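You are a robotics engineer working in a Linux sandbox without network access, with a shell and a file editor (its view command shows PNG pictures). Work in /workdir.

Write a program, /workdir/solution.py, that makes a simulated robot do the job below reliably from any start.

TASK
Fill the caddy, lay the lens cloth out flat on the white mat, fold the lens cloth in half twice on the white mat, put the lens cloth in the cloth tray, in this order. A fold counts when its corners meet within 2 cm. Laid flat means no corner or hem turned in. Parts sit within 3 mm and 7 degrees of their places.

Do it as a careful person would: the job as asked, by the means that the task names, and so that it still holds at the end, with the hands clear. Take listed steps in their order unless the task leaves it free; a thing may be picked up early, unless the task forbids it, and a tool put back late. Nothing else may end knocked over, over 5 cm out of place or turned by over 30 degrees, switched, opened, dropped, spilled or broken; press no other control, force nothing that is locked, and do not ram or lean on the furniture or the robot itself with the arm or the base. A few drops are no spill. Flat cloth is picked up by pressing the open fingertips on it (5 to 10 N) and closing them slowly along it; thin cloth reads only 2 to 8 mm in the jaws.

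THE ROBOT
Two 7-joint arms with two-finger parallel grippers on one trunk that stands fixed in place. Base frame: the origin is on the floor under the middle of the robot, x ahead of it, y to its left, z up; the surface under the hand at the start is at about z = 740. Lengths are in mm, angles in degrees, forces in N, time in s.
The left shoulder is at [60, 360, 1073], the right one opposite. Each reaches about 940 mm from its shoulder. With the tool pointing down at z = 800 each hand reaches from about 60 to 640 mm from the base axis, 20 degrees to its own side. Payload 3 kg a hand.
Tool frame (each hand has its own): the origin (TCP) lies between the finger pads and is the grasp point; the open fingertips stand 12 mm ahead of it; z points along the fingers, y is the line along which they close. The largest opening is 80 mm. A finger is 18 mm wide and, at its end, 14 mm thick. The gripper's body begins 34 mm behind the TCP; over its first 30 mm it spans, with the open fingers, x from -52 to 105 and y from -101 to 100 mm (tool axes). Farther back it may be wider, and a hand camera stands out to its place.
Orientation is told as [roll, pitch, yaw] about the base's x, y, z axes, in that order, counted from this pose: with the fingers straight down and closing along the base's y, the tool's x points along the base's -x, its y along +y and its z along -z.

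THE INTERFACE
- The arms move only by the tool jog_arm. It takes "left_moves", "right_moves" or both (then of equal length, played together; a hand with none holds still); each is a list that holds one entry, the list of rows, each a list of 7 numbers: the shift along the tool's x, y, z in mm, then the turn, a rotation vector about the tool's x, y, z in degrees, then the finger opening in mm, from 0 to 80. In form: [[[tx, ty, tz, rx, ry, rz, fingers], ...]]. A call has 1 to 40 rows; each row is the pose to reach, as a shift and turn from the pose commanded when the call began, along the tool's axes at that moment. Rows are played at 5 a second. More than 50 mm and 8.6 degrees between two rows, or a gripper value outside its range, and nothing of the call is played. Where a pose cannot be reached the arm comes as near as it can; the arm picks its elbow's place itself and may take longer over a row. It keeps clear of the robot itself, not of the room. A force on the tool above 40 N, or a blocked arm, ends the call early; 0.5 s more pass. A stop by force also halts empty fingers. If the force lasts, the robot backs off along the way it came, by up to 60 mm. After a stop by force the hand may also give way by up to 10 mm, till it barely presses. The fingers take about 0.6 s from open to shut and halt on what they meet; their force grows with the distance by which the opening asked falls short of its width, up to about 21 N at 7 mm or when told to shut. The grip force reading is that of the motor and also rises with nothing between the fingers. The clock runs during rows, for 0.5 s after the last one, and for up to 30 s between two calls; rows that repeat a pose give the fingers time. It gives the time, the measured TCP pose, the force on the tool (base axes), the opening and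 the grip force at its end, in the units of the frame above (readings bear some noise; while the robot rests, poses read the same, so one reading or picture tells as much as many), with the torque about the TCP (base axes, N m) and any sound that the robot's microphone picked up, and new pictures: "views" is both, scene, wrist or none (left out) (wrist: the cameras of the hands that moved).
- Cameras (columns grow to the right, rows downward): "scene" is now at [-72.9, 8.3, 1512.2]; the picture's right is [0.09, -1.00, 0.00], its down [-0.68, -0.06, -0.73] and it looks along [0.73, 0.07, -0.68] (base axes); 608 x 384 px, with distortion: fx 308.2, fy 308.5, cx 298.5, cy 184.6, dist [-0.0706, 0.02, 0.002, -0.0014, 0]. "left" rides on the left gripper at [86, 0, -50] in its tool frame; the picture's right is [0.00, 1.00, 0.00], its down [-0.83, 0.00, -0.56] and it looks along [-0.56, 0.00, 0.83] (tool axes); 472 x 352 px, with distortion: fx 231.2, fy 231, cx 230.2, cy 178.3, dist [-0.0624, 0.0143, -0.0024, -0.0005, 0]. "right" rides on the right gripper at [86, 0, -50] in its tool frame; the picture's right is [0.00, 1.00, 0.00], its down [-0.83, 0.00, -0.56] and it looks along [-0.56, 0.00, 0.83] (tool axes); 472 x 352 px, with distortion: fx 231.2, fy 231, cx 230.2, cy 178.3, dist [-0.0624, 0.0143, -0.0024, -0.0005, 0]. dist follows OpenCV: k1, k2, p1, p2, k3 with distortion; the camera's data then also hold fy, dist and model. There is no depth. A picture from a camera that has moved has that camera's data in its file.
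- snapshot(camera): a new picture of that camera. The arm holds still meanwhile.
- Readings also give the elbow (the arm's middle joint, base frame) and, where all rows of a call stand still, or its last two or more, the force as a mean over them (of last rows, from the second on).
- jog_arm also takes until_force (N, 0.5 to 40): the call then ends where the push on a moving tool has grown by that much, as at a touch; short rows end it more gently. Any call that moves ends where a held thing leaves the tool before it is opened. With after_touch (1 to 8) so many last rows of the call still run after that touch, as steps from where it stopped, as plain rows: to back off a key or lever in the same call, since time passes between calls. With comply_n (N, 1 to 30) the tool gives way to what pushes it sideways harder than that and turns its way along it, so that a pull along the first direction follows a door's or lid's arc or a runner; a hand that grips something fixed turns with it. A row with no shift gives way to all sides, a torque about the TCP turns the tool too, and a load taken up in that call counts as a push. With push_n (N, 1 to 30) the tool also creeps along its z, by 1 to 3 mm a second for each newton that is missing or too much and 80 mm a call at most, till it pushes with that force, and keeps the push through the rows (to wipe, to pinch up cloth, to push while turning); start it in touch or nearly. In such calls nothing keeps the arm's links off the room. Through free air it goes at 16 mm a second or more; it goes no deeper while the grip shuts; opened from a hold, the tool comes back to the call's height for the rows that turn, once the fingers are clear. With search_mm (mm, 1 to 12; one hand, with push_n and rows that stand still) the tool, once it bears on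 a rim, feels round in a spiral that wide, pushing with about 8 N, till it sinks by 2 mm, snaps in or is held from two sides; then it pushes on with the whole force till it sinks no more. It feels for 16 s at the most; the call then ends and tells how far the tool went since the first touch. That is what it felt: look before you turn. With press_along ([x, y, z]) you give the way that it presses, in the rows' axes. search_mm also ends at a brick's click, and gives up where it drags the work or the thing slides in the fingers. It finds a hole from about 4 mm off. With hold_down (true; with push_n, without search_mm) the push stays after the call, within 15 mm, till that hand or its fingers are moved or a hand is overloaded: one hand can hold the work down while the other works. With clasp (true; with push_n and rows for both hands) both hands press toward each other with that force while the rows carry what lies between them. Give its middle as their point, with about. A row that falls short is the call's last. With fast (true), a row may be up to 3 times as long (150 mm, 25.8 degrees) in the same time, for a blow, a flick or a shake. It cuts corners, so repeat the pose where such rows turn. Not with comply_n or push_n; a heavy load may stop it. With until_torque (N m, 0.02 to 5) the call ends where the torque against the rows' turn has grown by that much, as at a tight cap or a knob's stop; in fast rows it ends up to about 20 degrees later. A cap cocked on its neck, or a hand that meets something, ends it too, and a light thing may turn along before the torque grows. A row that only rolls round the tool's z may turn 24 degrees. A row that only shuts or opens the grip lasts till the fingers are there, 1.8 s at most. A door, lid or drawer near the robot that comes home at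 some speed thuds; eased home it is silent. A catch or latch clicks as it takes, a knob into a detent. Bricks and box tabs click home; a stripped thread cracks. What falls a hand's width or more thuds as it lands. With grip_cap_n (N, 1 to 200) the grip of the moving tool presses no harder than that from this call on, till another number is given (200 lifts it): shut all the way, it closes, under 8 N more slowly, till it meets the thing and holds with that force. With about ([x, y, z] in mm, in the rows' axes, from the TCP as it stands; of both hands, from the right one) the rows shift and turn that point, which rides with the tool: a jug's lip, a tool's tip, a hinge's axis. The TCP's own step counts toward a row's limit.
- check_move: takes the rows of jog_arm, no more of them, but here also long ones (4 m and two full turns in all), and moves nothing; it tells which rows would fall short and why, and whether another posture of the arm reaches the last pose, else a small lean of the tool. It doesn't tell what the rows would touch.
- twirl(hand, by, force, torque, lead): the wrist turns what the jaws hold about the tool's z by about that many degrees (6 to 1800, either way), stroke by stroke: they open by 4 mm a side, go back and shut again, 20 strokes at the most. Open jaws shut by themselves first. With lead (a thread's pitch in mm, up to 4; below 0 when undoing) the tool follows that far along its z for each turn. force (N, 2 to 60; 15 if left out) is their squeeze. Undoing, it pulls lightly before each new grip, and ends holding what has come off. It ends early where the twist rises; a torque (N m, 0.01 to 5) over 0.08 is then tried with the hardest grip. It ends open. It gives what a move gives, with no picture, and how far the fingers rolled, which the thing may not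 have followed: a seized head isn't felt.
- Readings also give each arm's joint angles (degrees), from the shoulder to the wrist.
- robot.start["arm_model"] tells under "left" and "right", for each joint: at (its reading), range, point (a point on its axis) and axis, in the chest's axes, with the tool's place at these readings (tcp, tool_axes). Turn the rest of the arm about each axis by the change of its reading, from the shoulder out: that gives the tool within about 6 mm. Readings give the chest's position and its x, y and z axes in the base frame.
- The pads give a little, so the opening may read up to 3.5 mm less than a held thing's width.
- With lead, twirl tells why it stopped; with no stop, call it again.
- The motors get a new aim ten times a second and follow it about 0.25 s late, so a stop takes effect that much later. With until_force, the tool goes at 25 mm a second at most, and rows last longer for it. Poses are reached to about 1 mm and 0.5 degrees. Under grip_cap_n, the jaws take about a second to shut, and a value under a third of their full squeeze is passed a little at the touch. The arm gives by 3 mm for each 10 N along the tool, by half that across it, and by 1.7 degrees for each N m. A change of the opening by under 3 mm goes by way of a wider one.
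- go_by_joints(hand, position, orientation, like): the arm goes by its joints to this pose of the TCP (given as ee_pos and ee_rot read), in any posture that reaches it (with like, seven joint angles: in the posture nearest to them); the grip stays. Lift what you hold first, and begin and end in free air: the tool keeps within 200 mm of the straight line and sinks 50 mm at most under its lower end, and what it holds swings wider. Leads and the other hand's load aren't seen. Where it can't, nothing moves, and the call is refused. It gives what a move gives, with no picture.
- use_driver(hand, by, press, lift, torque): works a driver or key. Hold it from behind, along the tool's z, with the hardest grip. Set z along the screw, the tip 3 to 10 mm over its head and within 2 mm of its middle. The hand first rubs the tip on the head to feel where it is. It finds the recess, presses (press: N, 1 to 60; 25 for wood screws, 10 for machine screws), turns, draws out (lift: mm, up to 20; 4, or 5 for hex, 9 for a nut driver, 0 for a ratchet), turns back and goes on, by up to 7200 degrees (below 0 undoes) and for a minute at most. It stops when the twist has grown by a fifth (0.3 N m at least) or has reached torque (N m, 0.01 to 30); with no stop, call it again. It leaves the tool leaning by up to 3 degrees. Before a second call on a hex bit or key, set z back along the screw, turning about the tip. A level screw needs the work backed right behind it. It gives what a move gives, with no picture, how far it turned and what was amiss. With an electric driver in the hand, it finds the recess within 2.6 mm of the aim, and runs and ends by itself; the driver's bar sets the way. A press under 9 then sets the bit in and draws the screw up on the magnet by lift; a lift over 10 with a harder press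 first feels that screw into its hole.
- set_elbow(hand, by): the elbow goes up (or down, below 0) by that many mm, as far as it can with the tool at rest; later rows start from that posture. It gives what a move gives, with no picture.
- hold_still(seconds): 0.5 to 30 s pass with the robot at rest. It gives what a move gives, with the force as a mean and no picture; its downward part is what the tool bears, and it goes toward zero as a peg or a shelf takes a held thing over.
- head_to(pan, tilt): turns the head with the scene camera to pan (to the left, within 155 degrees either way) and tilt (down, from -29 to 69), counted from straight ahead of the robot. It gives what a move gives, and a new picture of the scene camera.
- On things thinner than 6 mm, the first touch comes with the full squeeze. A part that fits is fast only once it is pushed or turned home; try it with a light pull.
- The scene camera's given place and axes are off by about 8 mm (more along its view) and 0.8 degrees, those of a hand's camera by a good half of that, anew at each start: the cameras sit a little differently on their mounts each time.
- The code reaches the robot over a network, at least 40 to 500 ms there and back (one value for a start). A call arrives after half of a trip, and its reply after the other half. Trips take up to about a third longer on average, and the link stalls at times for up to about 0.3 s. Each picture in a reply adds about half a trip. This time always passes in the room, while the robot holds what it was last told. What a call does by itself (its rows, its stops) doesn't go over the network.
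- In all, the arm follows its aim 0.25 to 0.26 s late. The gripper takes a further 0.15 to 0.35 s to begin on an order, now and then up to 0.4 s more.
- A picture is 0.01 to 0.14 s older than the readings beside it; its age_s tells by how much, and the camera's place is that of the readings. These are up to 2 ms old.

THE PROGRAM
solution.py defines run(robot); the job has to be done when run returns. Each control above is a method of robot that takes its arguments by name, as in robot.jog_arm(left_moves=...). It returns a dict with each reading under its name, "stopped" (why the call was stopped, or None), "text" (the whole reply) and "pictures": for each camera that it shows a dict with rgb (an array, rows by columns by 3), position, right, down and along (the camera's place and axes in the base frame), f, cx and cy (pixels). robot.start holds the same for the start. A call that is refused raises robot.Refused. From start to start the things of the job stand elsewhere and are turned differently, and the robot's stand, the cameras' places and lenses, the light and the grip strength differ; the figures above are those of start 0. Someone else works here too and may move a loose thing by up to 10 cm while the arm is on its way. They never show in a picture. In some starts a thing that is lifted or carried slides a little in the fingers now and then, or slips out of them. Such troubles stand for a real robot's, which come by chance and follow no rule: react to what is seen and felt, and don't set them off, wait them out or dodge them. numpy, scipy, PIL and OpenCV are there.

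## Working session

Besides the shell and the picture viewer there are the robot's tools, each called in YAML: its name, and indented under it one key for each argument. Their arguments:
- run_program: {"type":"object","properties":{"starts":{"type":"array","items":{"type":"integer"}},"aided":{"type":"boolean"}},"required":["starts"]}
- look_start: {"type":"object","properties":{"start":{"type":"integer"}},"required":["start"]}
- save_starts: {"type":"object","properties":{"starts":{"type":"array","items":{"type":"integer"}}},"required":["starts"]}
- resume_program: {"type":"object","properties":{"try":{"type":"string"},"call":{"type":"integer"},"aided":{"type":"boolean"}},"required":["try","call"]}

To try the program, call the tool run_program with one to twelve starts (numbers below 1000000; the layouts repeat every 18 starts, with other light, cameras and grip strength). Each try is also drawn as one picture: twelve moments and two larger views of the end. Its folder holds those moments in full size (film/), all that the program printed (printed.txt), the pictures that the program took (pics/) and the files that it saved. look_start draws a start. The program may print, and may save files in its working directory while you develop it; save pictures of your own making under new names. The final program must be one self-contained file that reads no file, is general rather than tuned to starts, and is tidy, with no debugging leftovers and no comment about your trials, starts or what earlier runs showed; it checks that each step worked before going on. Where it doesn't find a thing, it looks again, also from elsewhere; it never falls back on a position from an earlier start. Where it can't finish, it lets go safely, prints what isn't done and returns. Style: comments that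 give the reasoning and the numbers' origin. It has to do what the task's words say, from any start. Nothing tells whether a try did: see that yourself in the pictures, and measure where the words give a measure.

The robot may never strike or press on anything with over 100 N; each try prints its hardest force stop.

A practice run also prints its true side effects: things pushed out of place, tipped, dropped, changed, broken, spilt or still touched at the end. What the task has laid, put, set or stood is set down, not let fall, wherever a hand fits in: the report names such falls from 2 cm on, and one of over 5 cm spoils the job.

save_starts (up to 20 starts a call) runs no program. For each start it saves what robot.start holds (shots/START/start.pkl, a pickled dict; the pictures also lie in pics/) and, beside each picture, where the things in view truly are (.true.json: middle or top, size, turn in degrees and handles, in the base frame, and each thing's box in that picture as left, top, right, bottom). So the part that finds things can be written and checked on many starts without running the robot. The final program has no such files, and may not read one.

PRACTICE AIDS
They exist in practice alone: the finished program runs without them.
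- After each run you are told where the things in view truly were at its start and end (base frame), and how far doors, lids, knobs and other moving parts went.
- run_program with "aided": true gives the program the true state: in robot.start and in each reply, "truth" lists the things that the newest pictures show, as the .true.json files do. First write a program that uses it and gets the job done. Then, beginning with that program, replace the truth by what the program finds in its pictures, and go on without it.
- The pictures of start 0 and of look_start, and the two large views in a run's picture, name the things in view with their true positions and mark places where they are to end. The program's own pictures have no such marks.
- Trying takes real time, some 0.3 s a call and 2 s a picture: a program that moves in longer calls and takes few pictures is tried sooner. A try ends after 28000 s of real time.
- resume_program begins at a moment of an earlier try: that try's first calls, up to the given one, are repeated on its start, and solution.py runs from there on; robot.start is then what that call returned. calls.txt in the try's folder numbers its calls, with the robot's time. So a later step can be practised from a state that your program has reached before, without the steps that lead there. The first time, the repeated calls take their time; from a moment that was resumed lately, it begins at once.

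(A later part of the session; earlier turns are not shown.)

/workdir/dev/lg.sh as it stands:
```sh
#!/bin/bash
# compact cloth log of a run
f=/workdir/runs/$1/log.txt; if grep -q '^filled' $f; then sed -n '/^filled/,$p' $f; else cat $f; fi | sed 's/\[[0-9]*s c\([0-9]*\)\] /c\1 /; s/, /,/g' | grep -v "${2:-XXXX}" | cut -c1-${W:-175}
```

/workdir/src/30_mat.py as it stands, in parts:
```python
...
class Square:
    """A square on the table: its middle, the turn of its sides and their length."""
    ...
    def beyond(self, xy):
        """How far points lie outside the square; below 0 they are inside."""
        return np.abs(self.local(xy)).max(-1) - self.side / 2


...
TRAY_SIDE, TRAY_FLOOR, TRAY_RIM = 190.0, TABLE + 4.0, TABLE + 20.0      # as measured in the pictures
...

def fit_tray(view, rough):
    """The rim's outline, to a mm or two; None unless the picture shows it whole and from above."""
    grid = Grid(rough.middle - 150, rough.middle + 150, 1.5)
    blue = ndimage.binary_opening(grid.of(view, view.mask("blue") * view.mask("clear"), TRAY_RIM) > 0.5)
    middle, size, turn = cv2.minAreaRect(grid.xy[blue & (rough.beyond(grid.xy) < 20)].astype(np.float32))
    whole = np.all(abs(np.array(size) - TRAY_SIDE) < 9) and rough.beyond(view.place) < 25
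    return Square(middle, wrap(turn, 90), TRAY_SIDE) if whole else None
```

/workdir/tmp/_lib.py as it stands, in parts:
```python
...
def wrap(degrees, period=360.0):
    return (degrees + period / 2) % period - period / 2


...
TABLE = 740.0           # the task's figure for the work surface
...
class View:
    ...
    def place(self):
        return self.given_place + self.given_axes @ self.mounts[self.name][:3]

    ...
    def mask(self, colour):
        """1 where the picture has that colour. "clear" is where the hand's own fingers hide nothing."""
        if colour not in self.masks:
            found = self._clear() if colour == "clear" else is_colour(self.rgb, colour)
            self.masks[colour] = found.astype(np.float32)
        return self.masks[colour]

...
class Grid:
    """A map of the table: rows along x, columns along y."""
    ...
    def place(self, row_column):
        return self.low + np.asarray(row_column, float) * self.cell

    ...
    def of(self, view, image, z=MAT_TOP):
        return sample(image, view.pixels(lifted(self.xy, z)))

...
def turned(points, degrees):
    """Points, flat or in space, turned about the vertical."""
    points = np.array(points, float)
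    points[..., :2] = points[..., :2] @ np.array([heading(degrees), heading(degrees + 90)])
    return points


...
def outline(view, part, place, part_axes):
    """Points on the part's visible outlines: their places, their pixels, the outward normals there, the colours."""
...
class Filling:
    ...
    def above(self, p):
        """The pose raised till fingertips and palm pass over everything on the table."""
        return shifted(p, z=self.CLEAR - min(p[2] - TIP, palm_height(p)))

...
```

```bash
cd /workdir && cat src/80_cloth.py
```

```text
# --------------------------------------------------------------------------------- handling the cloth

class Mishap(Exception):
    """A try that has come to nothing. The cloth is put down and taken as it then lies."""


class Handling:
    """The moves that all work on the cloth is made of."""

    EMPTY = 1.15        # shut jaws read up to 1.0, with cloth between them 1.5 or more
    HOVER = 900.0       # at this height the hand passes over the filled caddy

    def __init__(self, bench):
        self.bench, self.arms, self.mat = bench, bench.arms, bench.mat
        self.holding = set()
        # The flat cloth's place: 7 inside the mat's near edge for the reach, and as far from the caddy as can be.
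        room = (self.mat.side - CLOTH_SIDE) / 2
        caddy_side = np.sign(bench.obstacles[:, 1].mean() - self.mat.middle[1])
        self.place = self.mat.middle + [7 - room, caddy_side * (10 - room)]
        # Till then it may lie 40 farther from the caddy, if that is nearer to the middle between the arms.
        self.lane = min(self.place[1], self.place[1] - 40 * caddy_side, key=abs)
        self.near_hand = "left" if self.mat.middle[1] > 0 else "right"      # the one on the mat's side

    # ---- poses

    def fits(self, hand, p):
        """Whether the arm reaches the pose with room between the hand and the table, and the caddy."""
        return (spare_reach(hand, p) >= 6 and palm_height(p) >= MAT_TOP + 6 and yaw_room(hand, p) >= -10
                and all(hand_gap(p, 60, self.bench.obstacles, part) >= 8 for part in (BODY, BRACKET)))

    def touching(self, hand, xy, yaws, z=CLOTH_TOP):
        """The most upright pose with both fingertips on the cloth at xy; None if there is none. It leans only about
        the line along which the fingers close, so that they press alike."""
        for lean, yaw in itertools.product(range(0, 39, 2), yaws):
            p = on_edge(xy, z, yaw, lean * heading(yaw) * np.sign(heading(yaw) @ outward(hand, xy)))
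            if self.fits(hand, p):
                return p
        return None

    def far_yaws(self, hand, xy):
        """Camera outside, for work near by; else with the camera turned up, which lets the hand lean farthest."""
        return [-90 * SIDE[hand]] + [azimuth(outward(hand, xy)) - a * SIDE[hand] for a in (180, 160, 195, 140)]

    def facing(self, middle, gap, z, tilt=0.0):
        """Poses gap apart across the table, with each camera on the outside, where there is room for it."""
        return {h: within_reach(h, pose(middle + np.array([0, SIDE[h] * gap / 2]), z, -90 * SIDE[h],
                                        (0, -tilt * SIDE[h]))) for h in HANDS}

    def raised(self, hand, z=HOVER):
        return at_height(self.arms.aim[hand], max(self.arms.aim[hand][2], z))

    # ---- moves

    def carry(self, ways, **options):
        """Plays a move that has to run to its end, with the cloth still in the hands that hold it."""
        self.check(self.arms.move(ways, **options))

    def together(self, *stations, **options):
        self.carry({h: [s[h] for s in stations] for h in stations[0]}, **options)

    def check(self, done=True):
        empty = {h for h in self.holding if self.arms.width(h) < self.EMPTY}
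        self.holding -= empty
        if empty or not done:
            raise Mishap("the cloth is not in the fingers" if empty else self.arms.reply["stopped"])

    def make_way(self, hand, xy):
        """Where the other hand waits while this one works at xy; nothing if it holds the cloth."""
        other = OTHER[hand]
        if other in self.holding:
            return {}
        return {other: pose((460, np.clip(xy[1] * SIDE[other] + 400, 150, 800) * SIDE[other]), 1030, -20 * SIDE[other])}

    def travel(self, goals, openings, *onward, **options):
        """Takes the hands up and over to these poses. Hands that have worked side by side part before they turn."""
        apart = 110 * (dist(*(self.arms.aim[h][:3] for h in HANDS)) < 300)
        self.together({h: self.raised(h) for h in goals}, {h: shifted(self.raised(h), y=apart * SIDE[h]) for h in goals},
                      {h: (p, openings.get(h, 80)) for h, p in goals.items()},
                      *[{**goals, **station} for station in onward], **options)

    def come_down(self, poses, opening, short=7.0):
        """Brings the hands to just above these poses. Two hands take up their stance apart and then close in."""
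        if any(p is None for p in poses.values()):
            raise Mishap("the cloth is out of reach")
        apart = 110 * (len(poses) - 1)
        stance = {h: shifted(at_height(p, self.HOVER + 30), y=apart * SIDE[h]) for h, p in poses.items()}
        self.travel({**self.make_way(*next(iter(poses.items()))), **stance}, dict.fromkeys(poses, opening),
                    {h: at_height(p, self.HOVER) for h, p in poses.items()},
                    {h: shifted(p, z=short + 33) for h, p in poses.items()}, rest=1)
        # What earlier pushes have left between aim and readings is taken out before the last stretch.
        self.arms.sync(poses)
        self.together({h: shifted(p, z=short) for h, p in poses.items()}, step=20, rest=1)
        self.arms.sync(poses)
        if any(dist(self.arms.aim[h][:3], p[:3] + [0, 0, short]) > 8 for h, p in poses.items()):
            raise Mishap("the hands did not get to their places")

    def lift(self, hands, height, way=(0.0, 0.0), step=20.0):
        self.together({h: shifted(self.arms.aim[h], *way, height) for h in hands}, step=step, rest=1)
        self.arms.sync(hands)

    def pinch(self, takes, opening=48.0, force=7.5):
        """Presses the open fingertips on the cloth and closes them slowly along it. With an opening under 44 the
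        cloth would not rise between them."""
        self.come_down(takes, opening)
        openings = [opening] * 6 + list(np.arange(opening - 4, 0, -4)) + [0, 0, 0]
        done = self.arms.play({h: [(self.arms.aim[h], w) for w in openings] for h in takes}, push_n=force)
        self.holding |= set(takes)
        self.check(done)

    def release(self, hands):
        self.holding -= set(hands)
        self.arms.grip({h: 48 for h in hands}, rows=2)
        self.lift(hands, 110, step=30)

    def put_down(self):
        """After a mishap: lays what a hand still holds on the mat, and raises the open hands."""
        arms = self.arms
        holders = [h for h in HANDS if arms.width(h) >= self.EMPTY and h in self.holding]
        holder = holders[0] if holders and max(arms.aim[h][2] for h in holders) > MAT_TOP + 60 else None
        self.holding = set()
        free = [h for h in HANDS if h != holder]
        arms.grip({h: max(arms.opening[h], 48) for h in free}, rows=2)
        arms.move({h: [self.raised(h), shifted(self.raised(h), y=120 * SIDE[h])] for h in free}, step=30, rest=1)
        arms.sync(HANDS)
        if holder:
            self.bench.park(*free)
            way = [within_reach(holder, pose(self.place + [x, 0], z, -90 * SIDE[holder]))
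                   for x, z in ((20, max(arms.aim[holder][2], 1000)), (20, 900), (-50, MAT_TOP + 45))]
            arms.go(holder, *way, step=30)
            arms.grip({holder: 70}, rows=2)
            arms.go(holder, self.raised(holder), step=30)

    # ---- looking

    def view_from_above(self, hand, xy, yaw=0.0):
        """The camera stands 340 over the table, and the whole flat cloth shows clear of the fingers."""
        over = within_reach(hand, pose(xy - 90 * heading(yaw), 1030, yaw))
        self.travel({**self.make_way(hand, xy), hand: over}, {}, rest=2)
        return self.bench.look(hand)

    def find(self, near):
        """The cloth's outline from straight above. If it is not near that place, the head and the hands look round."""
        def places():
            yield near
            self.bench.park(*HANDS)
            from_head = Shape(self.bench.look("scene"))
            if from_head.found:
                yield from_head.middle
            yield from (self.mat.middle + [-60, aside] for aside in (0, -300, 300, -550))

        for xy in places():
            for _ in range(3):
                shape = Shape(self.view_from_above("right" if xy[1] < 0 else "left", xy))
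                if not shape.found or shape.whole and dist(shape.middle, xy) < 90:
                    break
                xy = shape.middle - [25 * (not shape.whole), 0]
            if shape.found:
                return shape
        raise Trouble("the lens cloth was not found")


class Spreading(Handling):
    """Lays the cloth out flat.

    The lowest point of a hanging cloth is a corner, and the lowest point under that one is the opposite corner. Held
    by both, the cloth is laid down as a triangle, whose tip is a neighbour of either. Hung from two neighbours it
    opens out. A corner taken in the air may be twisted, so the cloth is laid once more by the two free ones. What
    rucks are left are then drawn out with the fingertips.
    """

    INSET = (42.0, 18.0)        # a pinch this far from two hems has both fingertips wholly on the cloth

    def __init__(self, bench):
        super().__init__(bench)
        self.drags, self.relays = 0, 0

    def spread(self, shape):
        """One step toward a flat cloth, chosen by how it lies. Gives where it lies then."""
        if shape.is_oblong(240, 300, 0.88) and self.drags < 5:
            self.drags += 1
            return self.iron(shape)
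        self.drags = 0
        takes = self.hem_grips(shape)
        if takes and self.relays < 2:
            self.relays += 1
            return self.lay_away(self.take_hem(*takes))
        self.relays = 0
        gap = self.hold_neighbours(self.hold_diagonal(self.gather(shape)))
        end = np.array([self.mat.middle[0] - 190, self.lane])
        self.lay_toward(gap - 4, CLOTH_SIDE - 25, end)
        self.release(HANDS)
        return end + [90, 0]

    def gather(self, shape):
        """Takes hold of the cloth where it is broadest, away from the table's edge. Gives the hand."""
        _, xy = shape.grid.peak((np.minimum(shape.depth, 40) + shape.grid.xy[..., 0] / 50) * (shape.depth > 0))
        hand = "right" if xy[1] < 60 else "left"
        self.pinch({hand: self.touching(hand, xy, self.far_yaws(hand, xy), CLOTH_TOP + 4)}, opening=72, force=5)
        self.lift([hand], 80, step=15)
        return hand

    def take_lowest(self, holder):
        """The other hand takes the lowest point from the side; both end level with each other."""
        arms, hand = self.arms, OTHER[holder]
        # Between the shoulders, but over the mat, should the cloth slip.
        spot = np.array([self.mat.middle[0] - 60, np.clip(0, self.mat.middle[1] - 130, self.mat.middle[1] + 50)])
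        top = within_reach(holder, pose(spot, 1200, -90 * SIDE[holder]))
        yaw = azimuth(outward(hand, spot)) - 25 * SIDE[hand]

        def aside(point, back, across=0.0):
            # Leaning by 60 the camera looks level, and the palm passes the cloth above the tip.
            return pose(point[:2] - back * heading(yaw) + across * SIDE[hand] * heading(yaw + 90), point[2], yaw,
                        60 * heading(yaw))

        middle = lifted(spot, 980)
        self.carry({holder: [within_reach(holder, at_height(arms.aim[holder], 1170)), top],
                    hand: [(self.raised(hand, 1000), 80), aside(middle, 190, 130)]}, rest=4)
        views = [self.bench.look(hand)]
        self.carry({hand: [aside(middle, 200, -30)]}, rest=2)
        for last in (False, True):
            views.append(self.bench.look(hand))
            found = hanging_tip(views, top)
            # The diagonal is 396 long, so no tip hangs lower than that, nor far from the plumb line.
            if found is None or found[0][2] < 815 or dist(found[0][:2], spot) > 130:
                raise Mishap("the hanging cloth's tip was not seen")
            grip = found[1]
            if not last:
                self.carry({hand: [aside(grip + [0, 0, 25], 130)]}, rest=2)
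        self.carry({hand: [aside(grip, 70), aside(grip, -2)]}, step=25, rest=1)
        arms.grip({hand: 0}, rows=2)
        self.holding.add(hand)
        self.check()
        # On an arc, so that the hands keep their distance.
        gap = np.clip(dist(top[:3], grip) - 25, 170, 320)
        ends = self.facing(spot, gap, 1120, 10)
        vias = {h: (arms.aim[h] + ends[h]) / 2 for h in HANDS}
        between = vias[hand][:3] - vias[holder][:3]
        wider = unit(between) * (gap - np.linalg.norm(between)) / 2
        self.together({hand: shifted(vias[hand], *wider), holder: shifted(vias[holder], *-wider)}, ends, step=35)

    def drop_end(self, hand):
        self.holding.discard(hand)
        self.arms.grip({hand: 80}, rows=2)
        self.carry({hand: [shifted(self.arms.aim[hand], y=110 * SIDE[hand], z=20)]})

    def stretch(self, most):
        """Draws the hands apart till the cloth between them is taut, and gives their distance then."""
        left, right = (self.arms.aim[h] for h in HANDS)
        step = unit(left[:3] - right[:3]) * (most - dist(left[:3], right[:3])) / 2
        taut = not self.arms.move({"left": [shifted(left, *step)], "right": [shifted(right, *-step)]},
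                                  step=2.5, until_force=2.5)
        self.check()
        return dist(*(self.arms.aim[h][:3] for h in HANDS)) if taut else np.inf

    def hold_diagonal(self, holder):
        """Gives the distance between the grips: near opposite corners they are 355 to 380 apart, else under 325."""
        self.take_lowest(holder)
        for _ in range(3):
            self.drop_end(holder)
            holder = OTHER[holder]
            self.take_lowest(holder)
            gap = self.stretch(410)
            if 335 < gap < np.inf:
                return gap
        raise Mishap("no two opposite corners were found")

    def lay_toward(self, gap, depth, end):
        """Lays the hanging cloth down while drawing it toward the robot. Its lower edge has to meet the mat at a
        flat angle, or it would be rolled under."""
        stations = [(depth + 50, depth + 40), (depth + 50, depth + 8), (depth - 10, depth - 25), (25, 45), (0, 24)]
        self.together(*[self.facing(end + [x, 0], gap, MAT_TOP + z, 8) for x, z in stations], step=30, rest=1)

    def hold_neighbours(self, gap):
        """From the diagonal hold: lays the triangle, and one hand changes over to the upper layer's tip."""
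        hand, holder = self.near_hand, OTHER[self.near_hand]
        middle = np.array([self.mat.middle[0] - 140, np.clip(0, self.place[1] - 80, self.place[1] + 80)])
        self.lay_toward(gap - 6, 205, middle)
        self.release([hand])
        shape = Shape(self.view_from_above(hand, middle + [90, 20 * SIDE[hand]], -80 * SIDE[hand]))
        if shape.share < 0.3:
            raise Mishap("the cloth does not lie as a triangle")
        tip = shape.rim[shape.rim[:, 0] > shape.rim[:, 0].max() - 5].mean(0)
        to_free, to_held = (unit(middle + [0, SIDE[h] * gap / 2] - tip) for h in (hand, holder))
        take = self.touching(hand, tip + 52 * to_free + 30 * to_held, [azimuth(to_held)])
        self.pinch({hand: take}, opening=60)
        self.lift([hand], 30, 20 * to_held)
        self.together(self.facing(middle + [60, 40 * SIDE[holder]], 200, 900, 10),
                      self.facing(middle + [90, 0], 200, 1110, 10), step=30, rest=1)
        self.arms.sync(HANDS)
        gap = self.stretch(300)
        if gap == np.inf:
            raise Mishap("the hands do not hold one hem")
        return gap

    def hem_grips(self, shape):
        """Poses for pinching both corners of a hem that runs across, and the way into the cloth; None if there are
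        none. Corners on the near side may lie under a fold unless most of the cloth is open."""
        for left, right, inward in sorted(shape.hems(), key=lambda hem: hem[2][0] > 0):
            along = unit(right - left)
            if abs(along[0]) < 0.6 and (inward[0] < 0 or shape.share > 0.7):
                takes = {h: self.touching(h, corner + self.INSET[0] * inward + self.INSET[1] * SIDE[h] * along,
                                          [azimuth(along) + 90 - 90 * SIDE[h]]) for h, corner in zip(HANDS, (left, right))}
                if all(p is not None for p in takes.values()):
                    return takes, inward
        return None

    def take_hem(self, takes, inward):
        """Pinches the two corners of a hem and lifts the cloth clear. Gives the distance between the grips."""
        self.pinch(takes)
        gap = dist(*(p[:2] + TIP * axes(p)[:2, 2] for p in takes.values()))
        self.lift(HANDS, 80, 40 * inward)
        self.together(self.facing([self.place[0] - 50, self.lane], gap, 1060), step=35, rest=2)
        return gap

    def lay_away(self, gap):
        """Lays the hanging cloth down away from the robot, as near to its place as the hands reach."""
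        depth = CLOTH_SIDE - self.INSET[0]
        end = np.array([self.place[0] + CLOTH_SIDE / 2 - self.INSET[0], self.lane])
        while not all(np.linalg.norm(p[4:]) < 13 and self.fits(h, p)
                      for h, p in self.facing(end, gap, MAT_TOP + 22).items()) and end[0] > self.place[0]:
            end[0] -= 4
        stations = [(depth + 45, depth + 40), (depth + 45, depth + 8), (depth - 15, depth - 25), (15, 60), (0, 45), (0, 22)]
        self.together(*[self.facing(end - [x, 0], gap, MAT_TOP + z) for x, z in stations], step=25, rest=1)
        self.release(HANDS)
        return end + [self.INSET[0] - CLOTH_SIDE / 2, 0]

    def iron(self, shape):
        """Slides the cloth by the two corners of one hem, which draws out the rucks behind them. The far corners
        take it to its place; if it is there already, the near ones take it 50 back."""
        half = CLOTH_SIDE / 2
        end = 1 if shape.middle[0] + shape.size[0] / 2 < self.place[0] + half - 18 else -1
        # The cloth lags 8 behind the fingertips.
        goal = self.place + [8 if end > 0 else min(-50, shape.middle[0] - shape.size[0] / 2 + half - 45 - self.place[0]), 0]
        goal[0] = max(goal[0], self.place[0] - 65)
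        starts, ends = {}, {}
        for hand in HANDS:
            corner = np.array([end, SIDE[hand]])
            for inset in sorted(spread((40, 5), (20, 5)) + [60, 40], key=sum):
                start = shape.at(*corner * (shape.size / 2 - inset))
                finish = goal + corner * ([half, half + 1] - inset)
                far = finish if end > 0 else start
                p = shape.grid.value(shape.depth, start[None])[0] > 14 and [self.touching(hand, far, self.far_yaws(hand, far))]
                if p and p[0] is not None:
                    starts[hand], ends[hand] = (shifted(p[0], *(xy - far)) for xy in (start, finish))
                    break
            else:
                raise Mishap("the cloth's corners are out of reach")
        self.drag(starts, ends)
        return goal

    def drag(self, starts, ends, force=4.0):
        """Presses the shut fingertips on the cloth and slides it along. They move the top layer alone."""
        arms = self.arms
        self.come_down(starts, 0, short=5)
        count = int(max(dist(starts[h][:2], ends[h][:2]) for h in HANDS) / 8) + 2
        shares = [0] * 5 + list(np.linspace(0, 1, count)[1:]) + [1]
        self.check(arms.play({h: [(arms.aim[h] + share * (ends[h] - starts[h]), 0) for share in shares] for h in HANDS},
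                             push_n=force))
        self.lift(HANDS, 50, step=25)
```

```bash
cd /workdir && cat src/70_sheet.py src/99_main.py dev/cl.py dev/y15.py dev/mk.sh dev/last.sh
```

```text
# ------------------------------------------------------------------------------------ seeing the cloth

CLOTH_SIDE = 280.0      # as measured on the cloth lying flat
CLOTH_TOP = MAT_TOP + 2.0


class Shape:
    """The cloth's outline on the table, as one picture shows it.

    middle, turn and size are those of the smallest rectangle round it; size[0] runs ahead and size[1] across.
    """

    def __init__(self, view, z=CLOTH_TOP):
        self.grid = Grid((400, -800), (1080, 800), 2.0)
        shown = self.grid.of(view, view.mask("clear"), z) > 0.99
        yellow = self.grid.of(view, view.mask("yellow"), z) * shown
        labels, _ = ndimage.label(ndimage.binary_opening(ndimage.gaussian_filter(yellow, 0.7) > 0.5))
        self.mask = ndimage.binary_fill_holes(labels == 1 + np.argmax(np.bincount(labels.ravel(), minlength=2)[1:]))
        self.points = self.grid.xy[self.mask]
        self.share = len(self.points) * (self.grid.cell / CLOTH_SIDE) ** 2      # of the flat cloth's area
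        self.found = self.share > 0.08
        if self.found:
            self.whole = shown[ndimage.binary_dilation(self.mask, iterations=2)].all()
            self.depth = ndimage.distance_transform_edt(self.mask) * self.grid.cell
            rings, _ = cv2.findContours(self.mask.astype(np.uint8), cv2.RETR_EXTERNAL, cv2.CHAIN_APPROX_NONE)
            self.rim = self.grid.place(rings[0][:, 0, ::-1])
            self.turn = wrap(cv2.minAreaRect(self.rim.astype(np.float32))[2], 90)
            local = turned(self.rim, -self.turn)
            self.middle = turned((local.min(0) + local.max(0)) / 2, self.turn)
            self.size = np.ptp(local, axis=0) + self.grid.cell

    def at(self, ahead, left):
        return self.middle + turned([ahead, left], self.turn)

    def span(self, way, aside=0.0):
        """Where the outline begins and ends on a line along way that passes aside of the middle."""
        offsets = self.points - self.middle
        along = offsets[abs(offsets @ left_of(way) - aside) < 12] @ way
        return np.percentile(along, [0.5, 99.5]) + [-1, 1] if len(along) else np.zeros(2)

    def blunt(self):
        """The most that a corner of the rectangle lacks, as the leg of the triangle that is cut off."""
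        local = turned(self.rim - self.middle, -self.turn)
        return self.size.sum() / 2 - min((local @ way).max() for way in ((1, 1), (1, -1), (-1, 1), (-1, -1)))

    def is_oblong(self, least, most, fill):
        return bool(np.all((least <= self.size) & (self.size <= most))
                    and self.share * CLOTH_SIDE ** 2 >= fill * self.size.prod())

    def corners(self):
        """The outline's sharp points: their places, the ways into the cloth from them and their angles."""
        radius = 40.0
        disc = spread((radius, 2), (radius, 2))
        disc = disc[np.linalg.norm(disc, axis=1) <= radius]
        filled = self.grid.value(self.mask, self.rim[:, None] + disc)
        angles = 360 * filled.mean(1)
        sharpest = ndimage.minimum_filter1d(angles, 25, mode="wrap")
        found = []
        for i in np.flatnonzero((angles == sharpest) & (angles < 150)):
            if all(dist(self.rim[i], other[0]) > 20 for other in found):
                found.append((self.rim[i], unit(filled[i] @ disc), angles[i]))
        return found

    def hems(self):
        """Pairs of square corners with a whole side of the cloth between them, best first: the left corner, the
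        right one and the way into the cloth."""
        found = []
        for (a, into_a, angle_a), (b, into_b, angle_b) in itertools.combinations(self.corners(), 2):
            along = unit(b - a)
            inward = left_of(along) * np.sign(left_of(along) @ (into_a + into_b))
            skew = max(abs(wrap(azimuth(into) - azimuth(inward + way)))
                       for into, way in ((into_a, along), (into_b, -along)))
            outside = np.max((a - self.rim) @ inward)
            # In turn: the side's length, the corners' angles, their directions, and cloth beyond the hem.
            flaws = np.array([abs(dist(a, b) - CLOTH_SIDE) / 35, max(abs(angle_a - 98), abs(angle_b - 98)) / 30,
                              skew / 28, outside / 25])
            if flaws.max() < 1:
                found.append((flaws.sum(), *((a, b) if a[1] > b[1] else (b, a)), inward))
        return [f[1:] for f in sorted(found, key=lambda f: f[0])]


def hanging_tip(views, top):
    """The lowest point of the cloth that hangs from top, and the cloth's middle 20 above that; None if there is none.

    Space that any picture shows to be free of yellow is carved away. What stays is close to the cloth round its
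    lowest point, if one camera is about level with that.
    """
    cell = 3.0
    space = top[:3] + spread((150, cell), (150, cell))[:, None] @ np.eye(3)[:2] + np.outer(
        np.arange(-60, TABLE - top[2], -cell), [0, 0, 1])
    kept, shown = np.ones(space.shape[:2], bool), np.zeros(space.shape[:2])
    for view in views:
        pixels = view.pixels(space[kept])
        clear = sample(view.mask("clear"), pixels) > 0.99
        shown[kept] += clear
        kept[kept] = ~clear | (sample(ndimage.maximum_filter(view.mask("yellow"), 3), pixels) > 0.3)
    side = int(np.sqrt(len(space)))
    labels, _ = ndimage.label((kept & (shown >= 2)).reshape(side, side, -1), np.ones((3, 3, 3)))
    sizes = np.bincount(labels.ravel(), minlength=2)[1:]
    if sizes.max() < 100:
        return None
    cloth = space[labels.reshape(kept.shape) == 1 + sizes.argmax()]
    low = np.sort(cloth[:, 2])[3]
    tip = cloth[cloth[:, 2] <= low + cell].mean(0)
    slice_ = cloth[(abs(cloth[:, 2] - low - 20) < 7) & (np.linalg.norm(cloth - tip, axis=1) < 45)]
    return tip, slice_.mean(0) if len(slice_) else tip



def run(robot):
    bench, undone = Bench(robot), "filling the caddy, and all work on the lens cloth"
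    try:
        bench.survey()
        Filling(bench).run()
        undone = "laying out, folding and stowing the lens cloth"
        Folding(bench).run()
    except (Trouble, robot.Refused) as trouble:
        print(f"Not done: {undone} ({trouble}).")
    bench.park(*HANDS)

# ---- cloth experiment helpers
def tc(truth):
    t=truth_of({'truth':truth},'lens cloth')
    if not t: return ''
    c=np.array(t['own_corners'],float); d=cdist(c,c)
    return f"TRUE {[[int(x) for x in q[:2]] for q in c]} sides {[int(d[i,i-1]) for i in range(4)]} max {d.max():.0f} top {t['top_z']:.0f} open {t['lies_open']}"
def desc(s,tag=''):
    if not s.found: return log(tag,'no shape')
    log(f'[{_CLOCK[0]:.0f}s c{_CLOCK[1]}] {tag} shot {len(_SHOTS)-1} a{s.share:.3f} at',s.middle.round().astype(int).tolist(),f't{s.turn:.0f}',s.size.round().astype(int).tolist(),f'blunt {s.blunt():.0f} hems {len(s.hems())}','' if s.whole else 'PART',tc(_SHOTS[-1]['truth']))
_fi=Handling.find
def _fi2(self,near):
    s=_fi(self,near); desc(s,'SEE'); return s
Handling.find=_fi2
_ht=hanging_tip
def hanging_tip(views,top):
    r=_ht(views,top)
    if len(views)>2 or r is None: log(f'  tip shot {len(_SHOTS)-1}',r and r[0].round().astype(int).tolist())
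    return r
_ca=Handling.carry
def _ca2(self,ways,**k):
    _ca(self,ways,**k)
    for h,w in ways.items():
        g=w[-1][0] if isinstance(w[-1],tuple) else w[-1]; e=self.arms.measured(h)-g
        if np.abs(e).max()>9: log(f'   c{_CLOCK[1]} off',h,g.round().astype(int).tolist(),e.round().astype(int).tolist(),[int(a) for a in self.arms.reply[h+'_joint angles']])
Handling.carry=_ca2
_pi=Handling.pinch
def _pi2(self,takes,*a,**k):
    try: _pi(self,takes,*a,**k)
    finally: log(f'  c{_CLOCK[1]} pinch',*[f'{h[0]} {self.arms.measured(h).round().astype(int).tolist()} w{self.arms.width(h)}' for h in takes])
Handling.pinch=_pi2
def _mark(cls,*names):
    for n in names:
        def mk(f,n=n):
            def g(self,*a,**k):
                log(f'  > {n} c{_CLOCK[1]}')
                try: return f(self,*a,**k)
                except Mishap as e: log(f'  MISHAP c{_CLOCK[1]} in {n}:',e,[self.arms.width(h) for h in HANDS]); raise
            return g
        setattr(cls,n,mk(getattr(cls,n)))
_mark(Spreading,'gather','hold_diagonal','hold_neighbours','take_hem','lay_away','iron'); _mark(Folding,'fold_first','fold_second','stow','slide_tray')
trace(Spreading,'stretch')
def begin(robot):
    if 'left_ee_pos' not in robot.start: robot.start=robot.hold_still(seconds=.5)
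    return Bench(Spy(robot))
def corners_log(b,tag,ang=90,hand='right'):
    v=b.look(hand); t=truth_of({'truth':v.truth},'lens cloth')
    if not t: log(tag,'no truth'); return
    c=np.array(t['own_corners'],float); l=turned(c[:,:2]-c[:,:2].mean(0),-ang)
    log(tag,'shot',v.shot,'along',l[:,0].round().astype(int).tolist(),'across',l[:,1].round().astype(int).tolist(),'z',c[:,2].astype(int).tolist(),'max',round(cdist(c,c).max()),'top',t['top_z'],'at',c[:,:2].mean(0).round())

_ft=Folding.find_tray
def _ft2(self,*a):
    t=_ft(self,*a); q=truth_of({'truth':_SHOTS[-1]['truth']},'clean tray') or {}; log(f'  c{_CLOCK[1]} tray shot {len(_SHOTS)-1}',t.middle.round().tolist(),t.turn,'TRUE',{k:v for k,v in q.items() if k in ('top','middle','turn','turned_deg','turn_deg','yaw')}); return t
Folding.find_tray=_ft2
def rel(truth,facing=90):
    c=np.array(truth_of({'truth':truth},'lens cloth')['own_corners'],float); l=turned(c[:,:2]-c[[0,3],:2].mean(0),-facing)
    o=[1,0,3,2]
    return f"fwd {(l[o,0]).round().astype(int).tolist()} side {l[o,1].round().astype(int).tolist()} z {(c[o,2]-742).astype(int).tolist()} max {cdist(c,c).max():.0f} at {c.mean(0)[:2].round()}"
def run(robot):
    b=begin(robot); A=b.arms; restore(b)
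    try:
        f=Folding(b); s=f.find(np.array([680,80.])); log(rel(_SHOTS[-1]['truth'],-90))
        s=f.find(f.stow(s))
        c=f.carry
        def jaw_log(tag):
            v=b.look('right'); log(tag,v.shot,'w',A.width('right'),A.aim['right'][:4].round(),rel(v.truth,A.aim['right'][3]-135))
        def carry(ways,**k):
            if len(ways.get('right',[]))<15: return c(ways,**k)
            w=ways['right']; n=len(w); jaw_log('start')
            for i in range(4):
                part=w[i*n//4:(i+1)*n//4]; c({'right':part},**k); jaw_log('tow')
        f.carry=carry
        s=f.find(f.stow(s)); log(b.tray.middle,b.tray.beyond(s.rim).max()); f.return_tray(); f.find(b.tray.middle)
    except (Trouble,Mishap) as e: print('TROUBLE',e); b.look('left'); b.look('right')
    finally: save_all(b); print(round(time.time()-_T0))
#!/bin/bash
cd /workdir; cat $(ls src/*.py | grep -v 99_) dev/dbg.py dev/log.py "$@" > solution.py; python3 -c "import py_compile;py_compile.compile('solution.py',doraise=True)" && python3 -m pyflakes solution.py 2>/dev/null | head
#!/bin/bash
# log and contact sheet of the newest run: last.sh cols scale ids
cd /workdir; date +%H:%M; r=$(ls runs | tail -1); echo $r; dev/lg.sh $r; python3 dev/shots.py tmp/a.png $1 $2 $r:$3
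```

```bash
cd /workdir && python3 - <<'E'
import re
s=open('src/30_mat.py').read()
i=s.index('def fit_tray')
s=s[:i]+'''def fit_tray(view, rough):
    """The rim's outline, to a mm or two; None unless the picture shows it whole and from above."""
    grid = Grid(rough.middle - 150, rough.middle + 150, 1.5)
    blue = ndimage.binary_opening(grid.of(view, view.mask("blue") * view.mask("clear"), TRAY_RIM) > 0.5)
    middle, size, turn = cv2.minAreaRect(grid.xy[blue & (rough.beyond(grid.xy) < 25)].astype(np.float32))
    # A wall that is seen from outside adds its height, foreshortened, to the outline.
    camera = turned(view.place[:2] - middle, -turn)
    walls = (camera - np.clip(camera, -TRAY_SIDE / 2, TRAY_SIDE / 2)) * (TRAY_RIM - TABLE) / (view.place[2] - TABLE)
    whole = np.all(abs(size - abs(walls) - TRAY_SIDE) < 9)
    return Square(middle - turned(walls / 2, turn), wrap(turn, 90), TRAY_SIDE) if whole else None
'''
open('src/30_mat.py','w').write(s)
E
cat dev/t_tray.py; python3 dev/t_tray.py 068:1,2,3 2>&1 | tail -8; dev/mk.sh dev/cl.py dev/rs.py dev/y15.py
```

```text
import sys; sys.path.insert(0,'/workdir/dev')
from shots import *
for a in sys.argv[1:]:
    run,ids=a.split(':'); vs,_=load(run)
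    for i in ids.split(','):
        v=vs[int(i)]; r=L.find_tray([v])
        if r is None: print(i,'none'); continue
        g=L.Grid(r.middle-150,r.middle+150,1.5)
        blue=L.ndimage.binary_opening(g.of(v,v.mask('blue')*v.mask('clear'),L.TRAY_RIM)>.5)
        print(i,r.middle,r.turn,cv2.minAreaRect(g.xy[blue&(r.beyond(g.xy)<20)].astype(np.float32)),r.beyond(v.place),L.TRAY_SIDE,L.TRAY_RIM)
Traceback (most recent call last):
  File "/workdir/dev/t_tray.py", line 4, in <module>
    run,ids=a.split(':'); vs,_=load(run)
                               ~~~~^^^^^
  File "/workdir/dev/shots.py", line 5, in load
    d=pickle.load(open(f'/workdir/runs/{run}/all.pkl','rb'))
                  ~~~~^^^^^^^^^^^^^^^^^^^^^^^^^^^^^^^^^^^^^
FileNotFoundError: [Errno 2] No such file or directory: '/workdir/runs/068/all.pkl'
```

resume_program:
  try: "048_start16"
  call: 200
  aided: true

```text
start 16: the program ran to its end; ended at 547 s after 44 calls; force stops 0; side effects: none; picture: runs/069_start16/film.png
truly, at the start (base frame, mm): air blower middle [692.0, 411.0, 794.0], turned -64.0 degrees; fluid bottle middle [668.0, 549.0, 782.0], turned -121.0 degrees; swab tube middle [655.0, 301.0, 780.0], turned 85.0 degrees; dust brush middle [741.0, 160.0, 775.0], turned 176.0 degrees; tissue pack middle [695.0, 341.0, 770.0], turned -177.0 degrees; lens cloth middle [609.0, -225.0, 757.0], its own corners [[692.0, -250.0, 741.0], [596.0, -316.0, 752.0], [563.0, -292.0, 741.0], [581.0, -95.0, 764.0]], 33% lying open; white mat top [740.0, 100.0, 742.0], turned -90.0 degrees; clean tray top [851.0, -208.0, 744.0], turned -90.0 degrees; caddy middle [810.0, 415.0, 752.0], turned -90.0 degrees
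truly, at the end (base frame, mm): air blower middle [810.0, 508.0, 802.0], turned -64.0 degrees; fluid bottle middle [809.0, 453.0, 790.0], turned -121.0 degrees; swab tube middle [809.0, 406.0, 788.0], turned 85.0 degrees; dust brush middle [810.0, 363.0, 781.0], turned 175.0 degrees; tissue pack middle [809.0, 321.0, 778.0], turned 180.0 degrees; lens cloth middle [850.0, -212.0, 748.0], its own corners [[786.0, -152.0, 745.0], [791.0, -149.0, 745.0], [790.0, -147.0, 747.0], [783.0, -145.0, 746.0]], 26% lying open; white mat top [740.0, 100.0, 742.0], turned -90.0 degrees; clean tray top [852.0, -209.0, 744.0], turned -90.0 degrees; cloth tray middle [852.0, -209.0, 750.0], turned -90.0 degrees
159
```

```bash
cd /workdir && W=170 dev/last.sh 4 0.7 0,3,4,5,6,7,8,9,10,11,12,13
```

```text
19:43
069_start16
c4 SEE shot 1 a0.256 at [651,77] t0 [148,148] blunt 28 hems 0  TRUE [[714,142],[710,133],[723,140],[724,147]] sides [11,9,14,7] max 20 top 765 open 0.28
fwd [12,2,-2,4] side [-9,-5,5,4] z [1,1,2,3] max 20 at [718. 140.]
  > stow c4
  c6 tray shot 2 [851.0,-209.0] 0.0 TRUE {'top': [851.0,-208.0,744.0],'yaw': -90.0}
  > slide_tray c6
  c15 tray shot 3 [661.0,-211.0] -29.85901641845703 TRUE {'top': [661.0,-211.0,744.0],'yaw': -120.0}
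c17 SEE shot 4 a0.257 at [652,77] t0 [150,148] blunt 28 hems 0  TRUE [[714,142],[710,133],[723,140],[724,147]] sides [11,9,14,7] max 20 top 765 open 0.28
  > stow c17
start 5 w 2.2 [595.  25. 757.  45.] fwd [8,1,-1,6] side [-5,-5,5,4] z [1,1,2,4] max 14 at [715. 138.]
tow 6 w 2.2 [611. -54. 791.  74.] fwd [7,1,-1,7] side [-3,-5,5,4] z [1,1,1,3] max 11 at [663.  92.]
tow 7 w 2.2 [ 636. -131.  797.   91.] fwd [6,1,-1,7] side [-2,-4,4,3] z [1,1,2,3] max 10 at [642.  19.]
tow 8 w 2.2 [ 659. -209.  797.  100.] fwd [6,1,-1,6] side [-3,-3,3,2] z [1,5,2,5] max 10 at [632. -53.]
tow 9 w 2.2 [ 681. -287.  762.  103.] fwd [6,1,-1,5] side [1,-3,3,2] z [3,3,4,5] max 8 at [ 634. -128.]
c33 SEE shot 10 a0.254 at [661,-218] t-29 [154,142] blunt 21 hems 0  TRUE [[632,-129],[638,-129],[637,-127],[632,-122]] sides [7,6,3,7] max 9 top 770 open 0.27
[ 660.93572949 -211.10201434] -16.829850636847397
  > slide_tray c33
  c42 tray shot 11 [851.0,-208.0] 0.0 TRUE {'top': [852.0,-209.0,744.0],'yaw': -90.0}
c44 SEE shot 12 a0.255 at [855,-214] t0 [152,142] blunt 20 hems 0  TRUE [[786,-152],[791,-149],[790,-147],[783,-145]] sides [7,5,3,7] max 9 top 770 open 0.26
```

View /workdir/tmp/a.png

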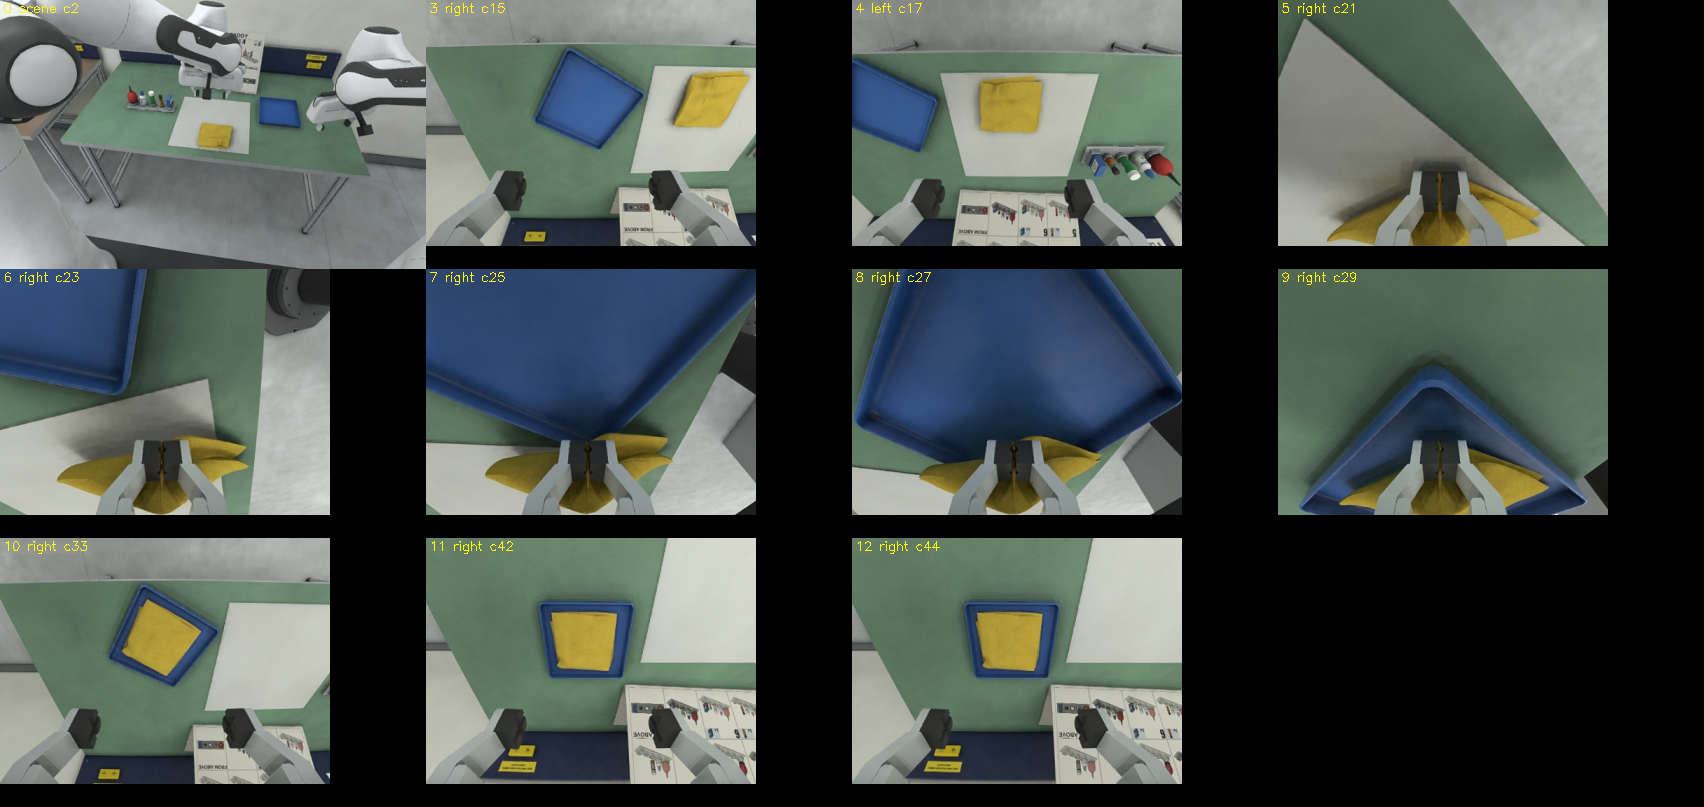

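```bash
cd /workdir && cp -r src old/src_1945 && cat dev/log.py dev/dbg.py dev/cadlog.py dev/lg.sh src/50_bench.py | cut -c1-220
```

```text
_LOG=open('log.txt','w')
def log(*a):
    print(*a,file=_LOG); _LOG.flush()
def fmt(v):
    if isinstance(v,np.ndarray): return str(np.round(v,1).tolist()) if v.size<=12 else f'<{v.shape}>'
    if isinstance(v,(float,np.floating)): return f'{v:.2f}'
    if isinstance(v,(list,tuple)): return '('+', '.join(fmt(x) for x in v[:8])+')'
    if isinstance(v,dict): return '{'+', '.join(f'{k}:{fmt(x)}' for k,x in v.items())+'}'
    if hasattr(v,'name'): return str(v.name)
    return str(v)[:60]
_CLOCK=[0,0]
def trace(cls,*names):
    for n in names:
        def mk(f,n=n):
            def g(self,*a,**k):
                r=f(self,*a,**k); log(f'[{_CLOCK[0]:.0f}s c{_CLOCK[1]}] {n}{fmt(a)} -> {fmt(r)}'); return r
            return g
        setattr(cls,n,mk(getattr(cls,n)))
class Spy:
    def __init__(s,r): s._r=r; s.start=r.start; s.Refused=r.Refused; s.last=None
    def __getattr__(s,n):
        f=getattr(s._r,n)
        def g(**k):
            r=f(**k); _CLOCK[1]+=1; s.last=r
            if isinstance(r,dict) and 'clock' in r:
                _CLOCK[0]=r['clock']
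                if r.get('stopped') and 'as much as was asked' not in str(r['stopped']) : log(f'[{r["clock"]:.0f}s c{_CLOCK[1]}] !! {n} stopped: {r["stopped"]}')
                if r.get('sound'): log('   sound',r['sound'])
            return r
        return g
_look=Bench.look; _SHOTS=[]
def _look2(self,name):
    v=_look(self,name); r=self.robot.last
    _SHOTS.append(dict(name=name,pic=r['pictures'][name],tool=v.tool,opening=v.opening,truth=r.get('truth'),clock=_CLOCK[0],call=_CLOCK[1]))
    v.shot=len(_SHOTS)-1; v.truth=r.get('truth'); return v
Bench.look=_look2
def save_all(bench):
    keep(dict(shots=_SHOTS,mounts=bench.mounts,whites=bench.whites,mat=bench.mat and (bench.mat.middle,bench.mat.turn,bench.mat.side)),'all')

# ---- development aids (never part of the final program)
import pickle, time
_T0=time.time()
def truth_of(r,name):
    for t in r.get('truth',[]) or []:
        if t['name']==name: return t
def keep(obj,name):
    pickle.dump(obj,open(name+'.pkl','wb'))
def say(arms,tag,hands=HANDS):
    r=arms.reply
    print(f"[{r['clock']:.0f}s] {tag} "+' | '.join(f"{h[0]} {np.round(arms.measured(h),1).tolist()} w{arms.width(h)} F{r[h+'_force']}" for h in hands)+(f" STOP {r['stopped']}" if r['stopped'] else ''))
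def tcloth(r,tag=''):
    t=truth_of(r,'lens cloth')
    if t: print('   CLOTH',tag,[[int(v) for v in c] for c in t['own_corners']],'top',t['top_z'],'open',t['lies_open'])
    return t

trace(Filling,'plan','route','search','stand_up','approach','refit','free_spot')
_sk=Filling.seek
def _sk2(self,part,views,*a,**k):
    r=_sk(self,part,views,*a,**k); t=next((t for t in (truth_of({'truth':v.truth},part.name) for v in views) if t),None)
    log('  seek',part.name,[v.shot for v in views],fmt(r),r and fmt(part.place+part.axes[:,2]*part.height/2),r and fmt(part.axes[:,2]),'true',t and (t['centre'],t['tilt'])); return r
Filling.seek=_sk2
_fc=Filling.find_caddy
def _fc2(self,*a):
    _fc(self,*a); log('  caddy',fmt(self.caddy.middle),fmt(self.caddy.turn),fmt(self.found),[self.seated(i) for i in range(5)])
Filling.find_caddy=_fc2
_LAST={}
_lk=Bench.look
def _lk2(self,name):
    v=_lk(self,name)
    for t in v.truth or []:
        c=np.array(t.get('centre',t.get('top')),float); o=_LAST.get(t['name'])
        near=v.tool is not None and dist(c[:2],v.tool[:2])<30
        if o is not None and dist(o,c)>2.5 and not near: log(f'   MOVED shot {v.shot}',t['name'],o,'->',c,'tilt',t.get('tilt'))
        _LAST[t['name']]=c
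    return v
Bench.look=_lk2
def true_in_tool(view,part):
    t=truth_of({'truth':view.truth},part.name)
    return t and ((np.array(t['centre'])-view.tool[:3])@axes(view.tool),t['tilt'])
_gi=Grip.__init__
def _gi2(self,part,view):
    _gi(self,part,view); self.t0=true_in_tool(view,part)
    log(f'  grip shot {view.shot}',part.name,'est',fmt(self.place+self.axes[:,2]*part.height/2),'true',fmt(self.t0),'w',view.opening)
Grip.__init__=_gi2
_gu=Grip.update
def _gu2(self,view):
    _gu(self,view); t=true_in_tool(view,self.part)
    log(f'  update shot {view.shot}',self.part.name,'moved',fmt(self.moved),'est',fmt(self.place+self.axes[:,2]*self.part.height/2),'true',fmt(t),'w',view.opening)
    if t and self.t0 and (dist(t[0],self.t0[0])>2.2 or t[1]>3): log('SLID',self.part.name,fmt(t[0]-self.t0[0]),t[1],'moved',fmt(self.moved))
    elif self.moved[0]>6 and self.moved[1]>1.6: log('false slip',self.part.name,fmt(self.moved))
Grip.update=_gu2
_ins=Filling.insert
def _ins2(self,*a):
    r=_ins(self,*a); log('  insert',a[0],r,fmt(self.note)); 
    if len(self.note)>1 or not r: log('RETRY insert',a[0],r,len(self.note))
    return r
Filling.insert=_ins2
_cf=Filling.confirm
def _cf2(self,i,v):
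    r=_cf(self,i,v); log(f'  confirm shot {v.shot}',i,r,fmt([float(x) for x in self.verdict])); return r
Filling.confirm=_cf2

_fl=fit_leaning
def fit_leaning(views,part,*a):
    r=_fl(views,part,*a); t=truth_of({'truth':views[0].truth},part.name); log('  leaning',fmt(r[0]),fmt(r[1]+r[2][:,2]*part.height/2),fmt(r[2][:,2]*57),'true',t and (t['centre'],t['tilt'])); return r
#!/bin/bash
# compact cloth log of a run
f=/workdir/runs/$1/log.txt; if grep -q '^filled' $f; then sed -n '/^filled/,$p' $f; else cat $f; fi | sed 's/\[[0-9]*s c\([0-9]*\)\] /c\1 /; s/, /,/g' | grep -v "${2:-XXXX}" | cut -c1-${W:-175}

# ------------------------------------------------------------------------------------------ the bench

class Bench:
    """What all steps share: the arms, the cameras, the mat and the tray."""

    def __init__(self, robot):
        self.robot, self.arms = robot, Arms(robot)
        self.mounts = {name: np.zeros(6) for name in (*HANDS, "scene")}
        self.whites = {name: np.full(3, 200.0) for name in self.mounts}
        self.mat, self.tray, self.first_views = None, None, []
        self.obstacles = np.zeros((0, 3))       # points on the filled caddy

    def look(self, name):
        picture = self.robot.snapshot(camera=name)["pictures"][name]
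        hand = (self.arms.measured(name), self.arms.width(name)) if name in HANDS else ()
        return View(name, picture, self.mounts, self.whites, *hand)

    def rest_pose(self, hand):
        """Beside the table's front corner, where the arm hides nothing from the head."""
        return pose((400, 650 * SIDE[hand]), 1050)

    def park(self, *hands):
        self.arms.move({h: [at_height(self.arms.aim[h], max(self.arms.aim[h][2], 950)), self.rest_pose(h)]
                        for h in hands})

    def ground(self, xy):
        return MAT_TOP if self.mat.beyond(xy) < 0 else TABLE

    def survey(self):
        """Finds the mat, and learns from it where the cameras truly sit and how they show white."""
        self.arms.move({h: [(self.rest_pose(h), 80)] for h in HANDS})
        for head in (None, (0, 43), (30, 43), (-30, 43)):
            if head:
                self.robot.head_to(pan=head[0], tilt=head[1])
            scene = self.look("scene")
            from_head = find_mat([scene])
            if from_head is None:
                continue
            views = [scene] + self.mat_views(from_head)
            from_hands = find_mat(views[1:])
            if from_hands is not None:
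                for name in self.whites:
                    self.whites[name] = mat_white([v for v in views if v.name == name], from_hands)
                self.mat = calibrate(views, {"scene": from_head, "left": from_hands, "right": from_hands})
                self.tray = find_tray(views)
                if self.mat is not None and self.tray is not None:
                    self.first_views = views
                    return
            self.park(*HANDS)
        raise Trouble("the white mat and the tray were not found")

    def mat_views(self, mat):
        """Each hand looks at the mat from its side and from the front; the left, which needs the finest aim for
        the caddy, looks across it the other way too."""
        def over(hand, ahead, aside, z, yaw):
            return within_reach(hand, pose(mat.middle + [ahead, aside * SIDE[hand]], z, yaw * SIDE[hand]))

        views = []
        for place in ((-80, 190, 970, -90), (-140, 220, 1000, 0)):
            self.arms.move({h: [over(h, *place)] for h in HANDS}, rest=4)
            views += [self.look(h) for h in HANDS]
        across = over("left", -50, 40, 960, 75 + azimuth(outward("left", mat.middle)))
        self.arms.move({"left": [across], "right": [self.rest_pose("right")]}, rest=4)
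        return views + [self.look("left")]
```

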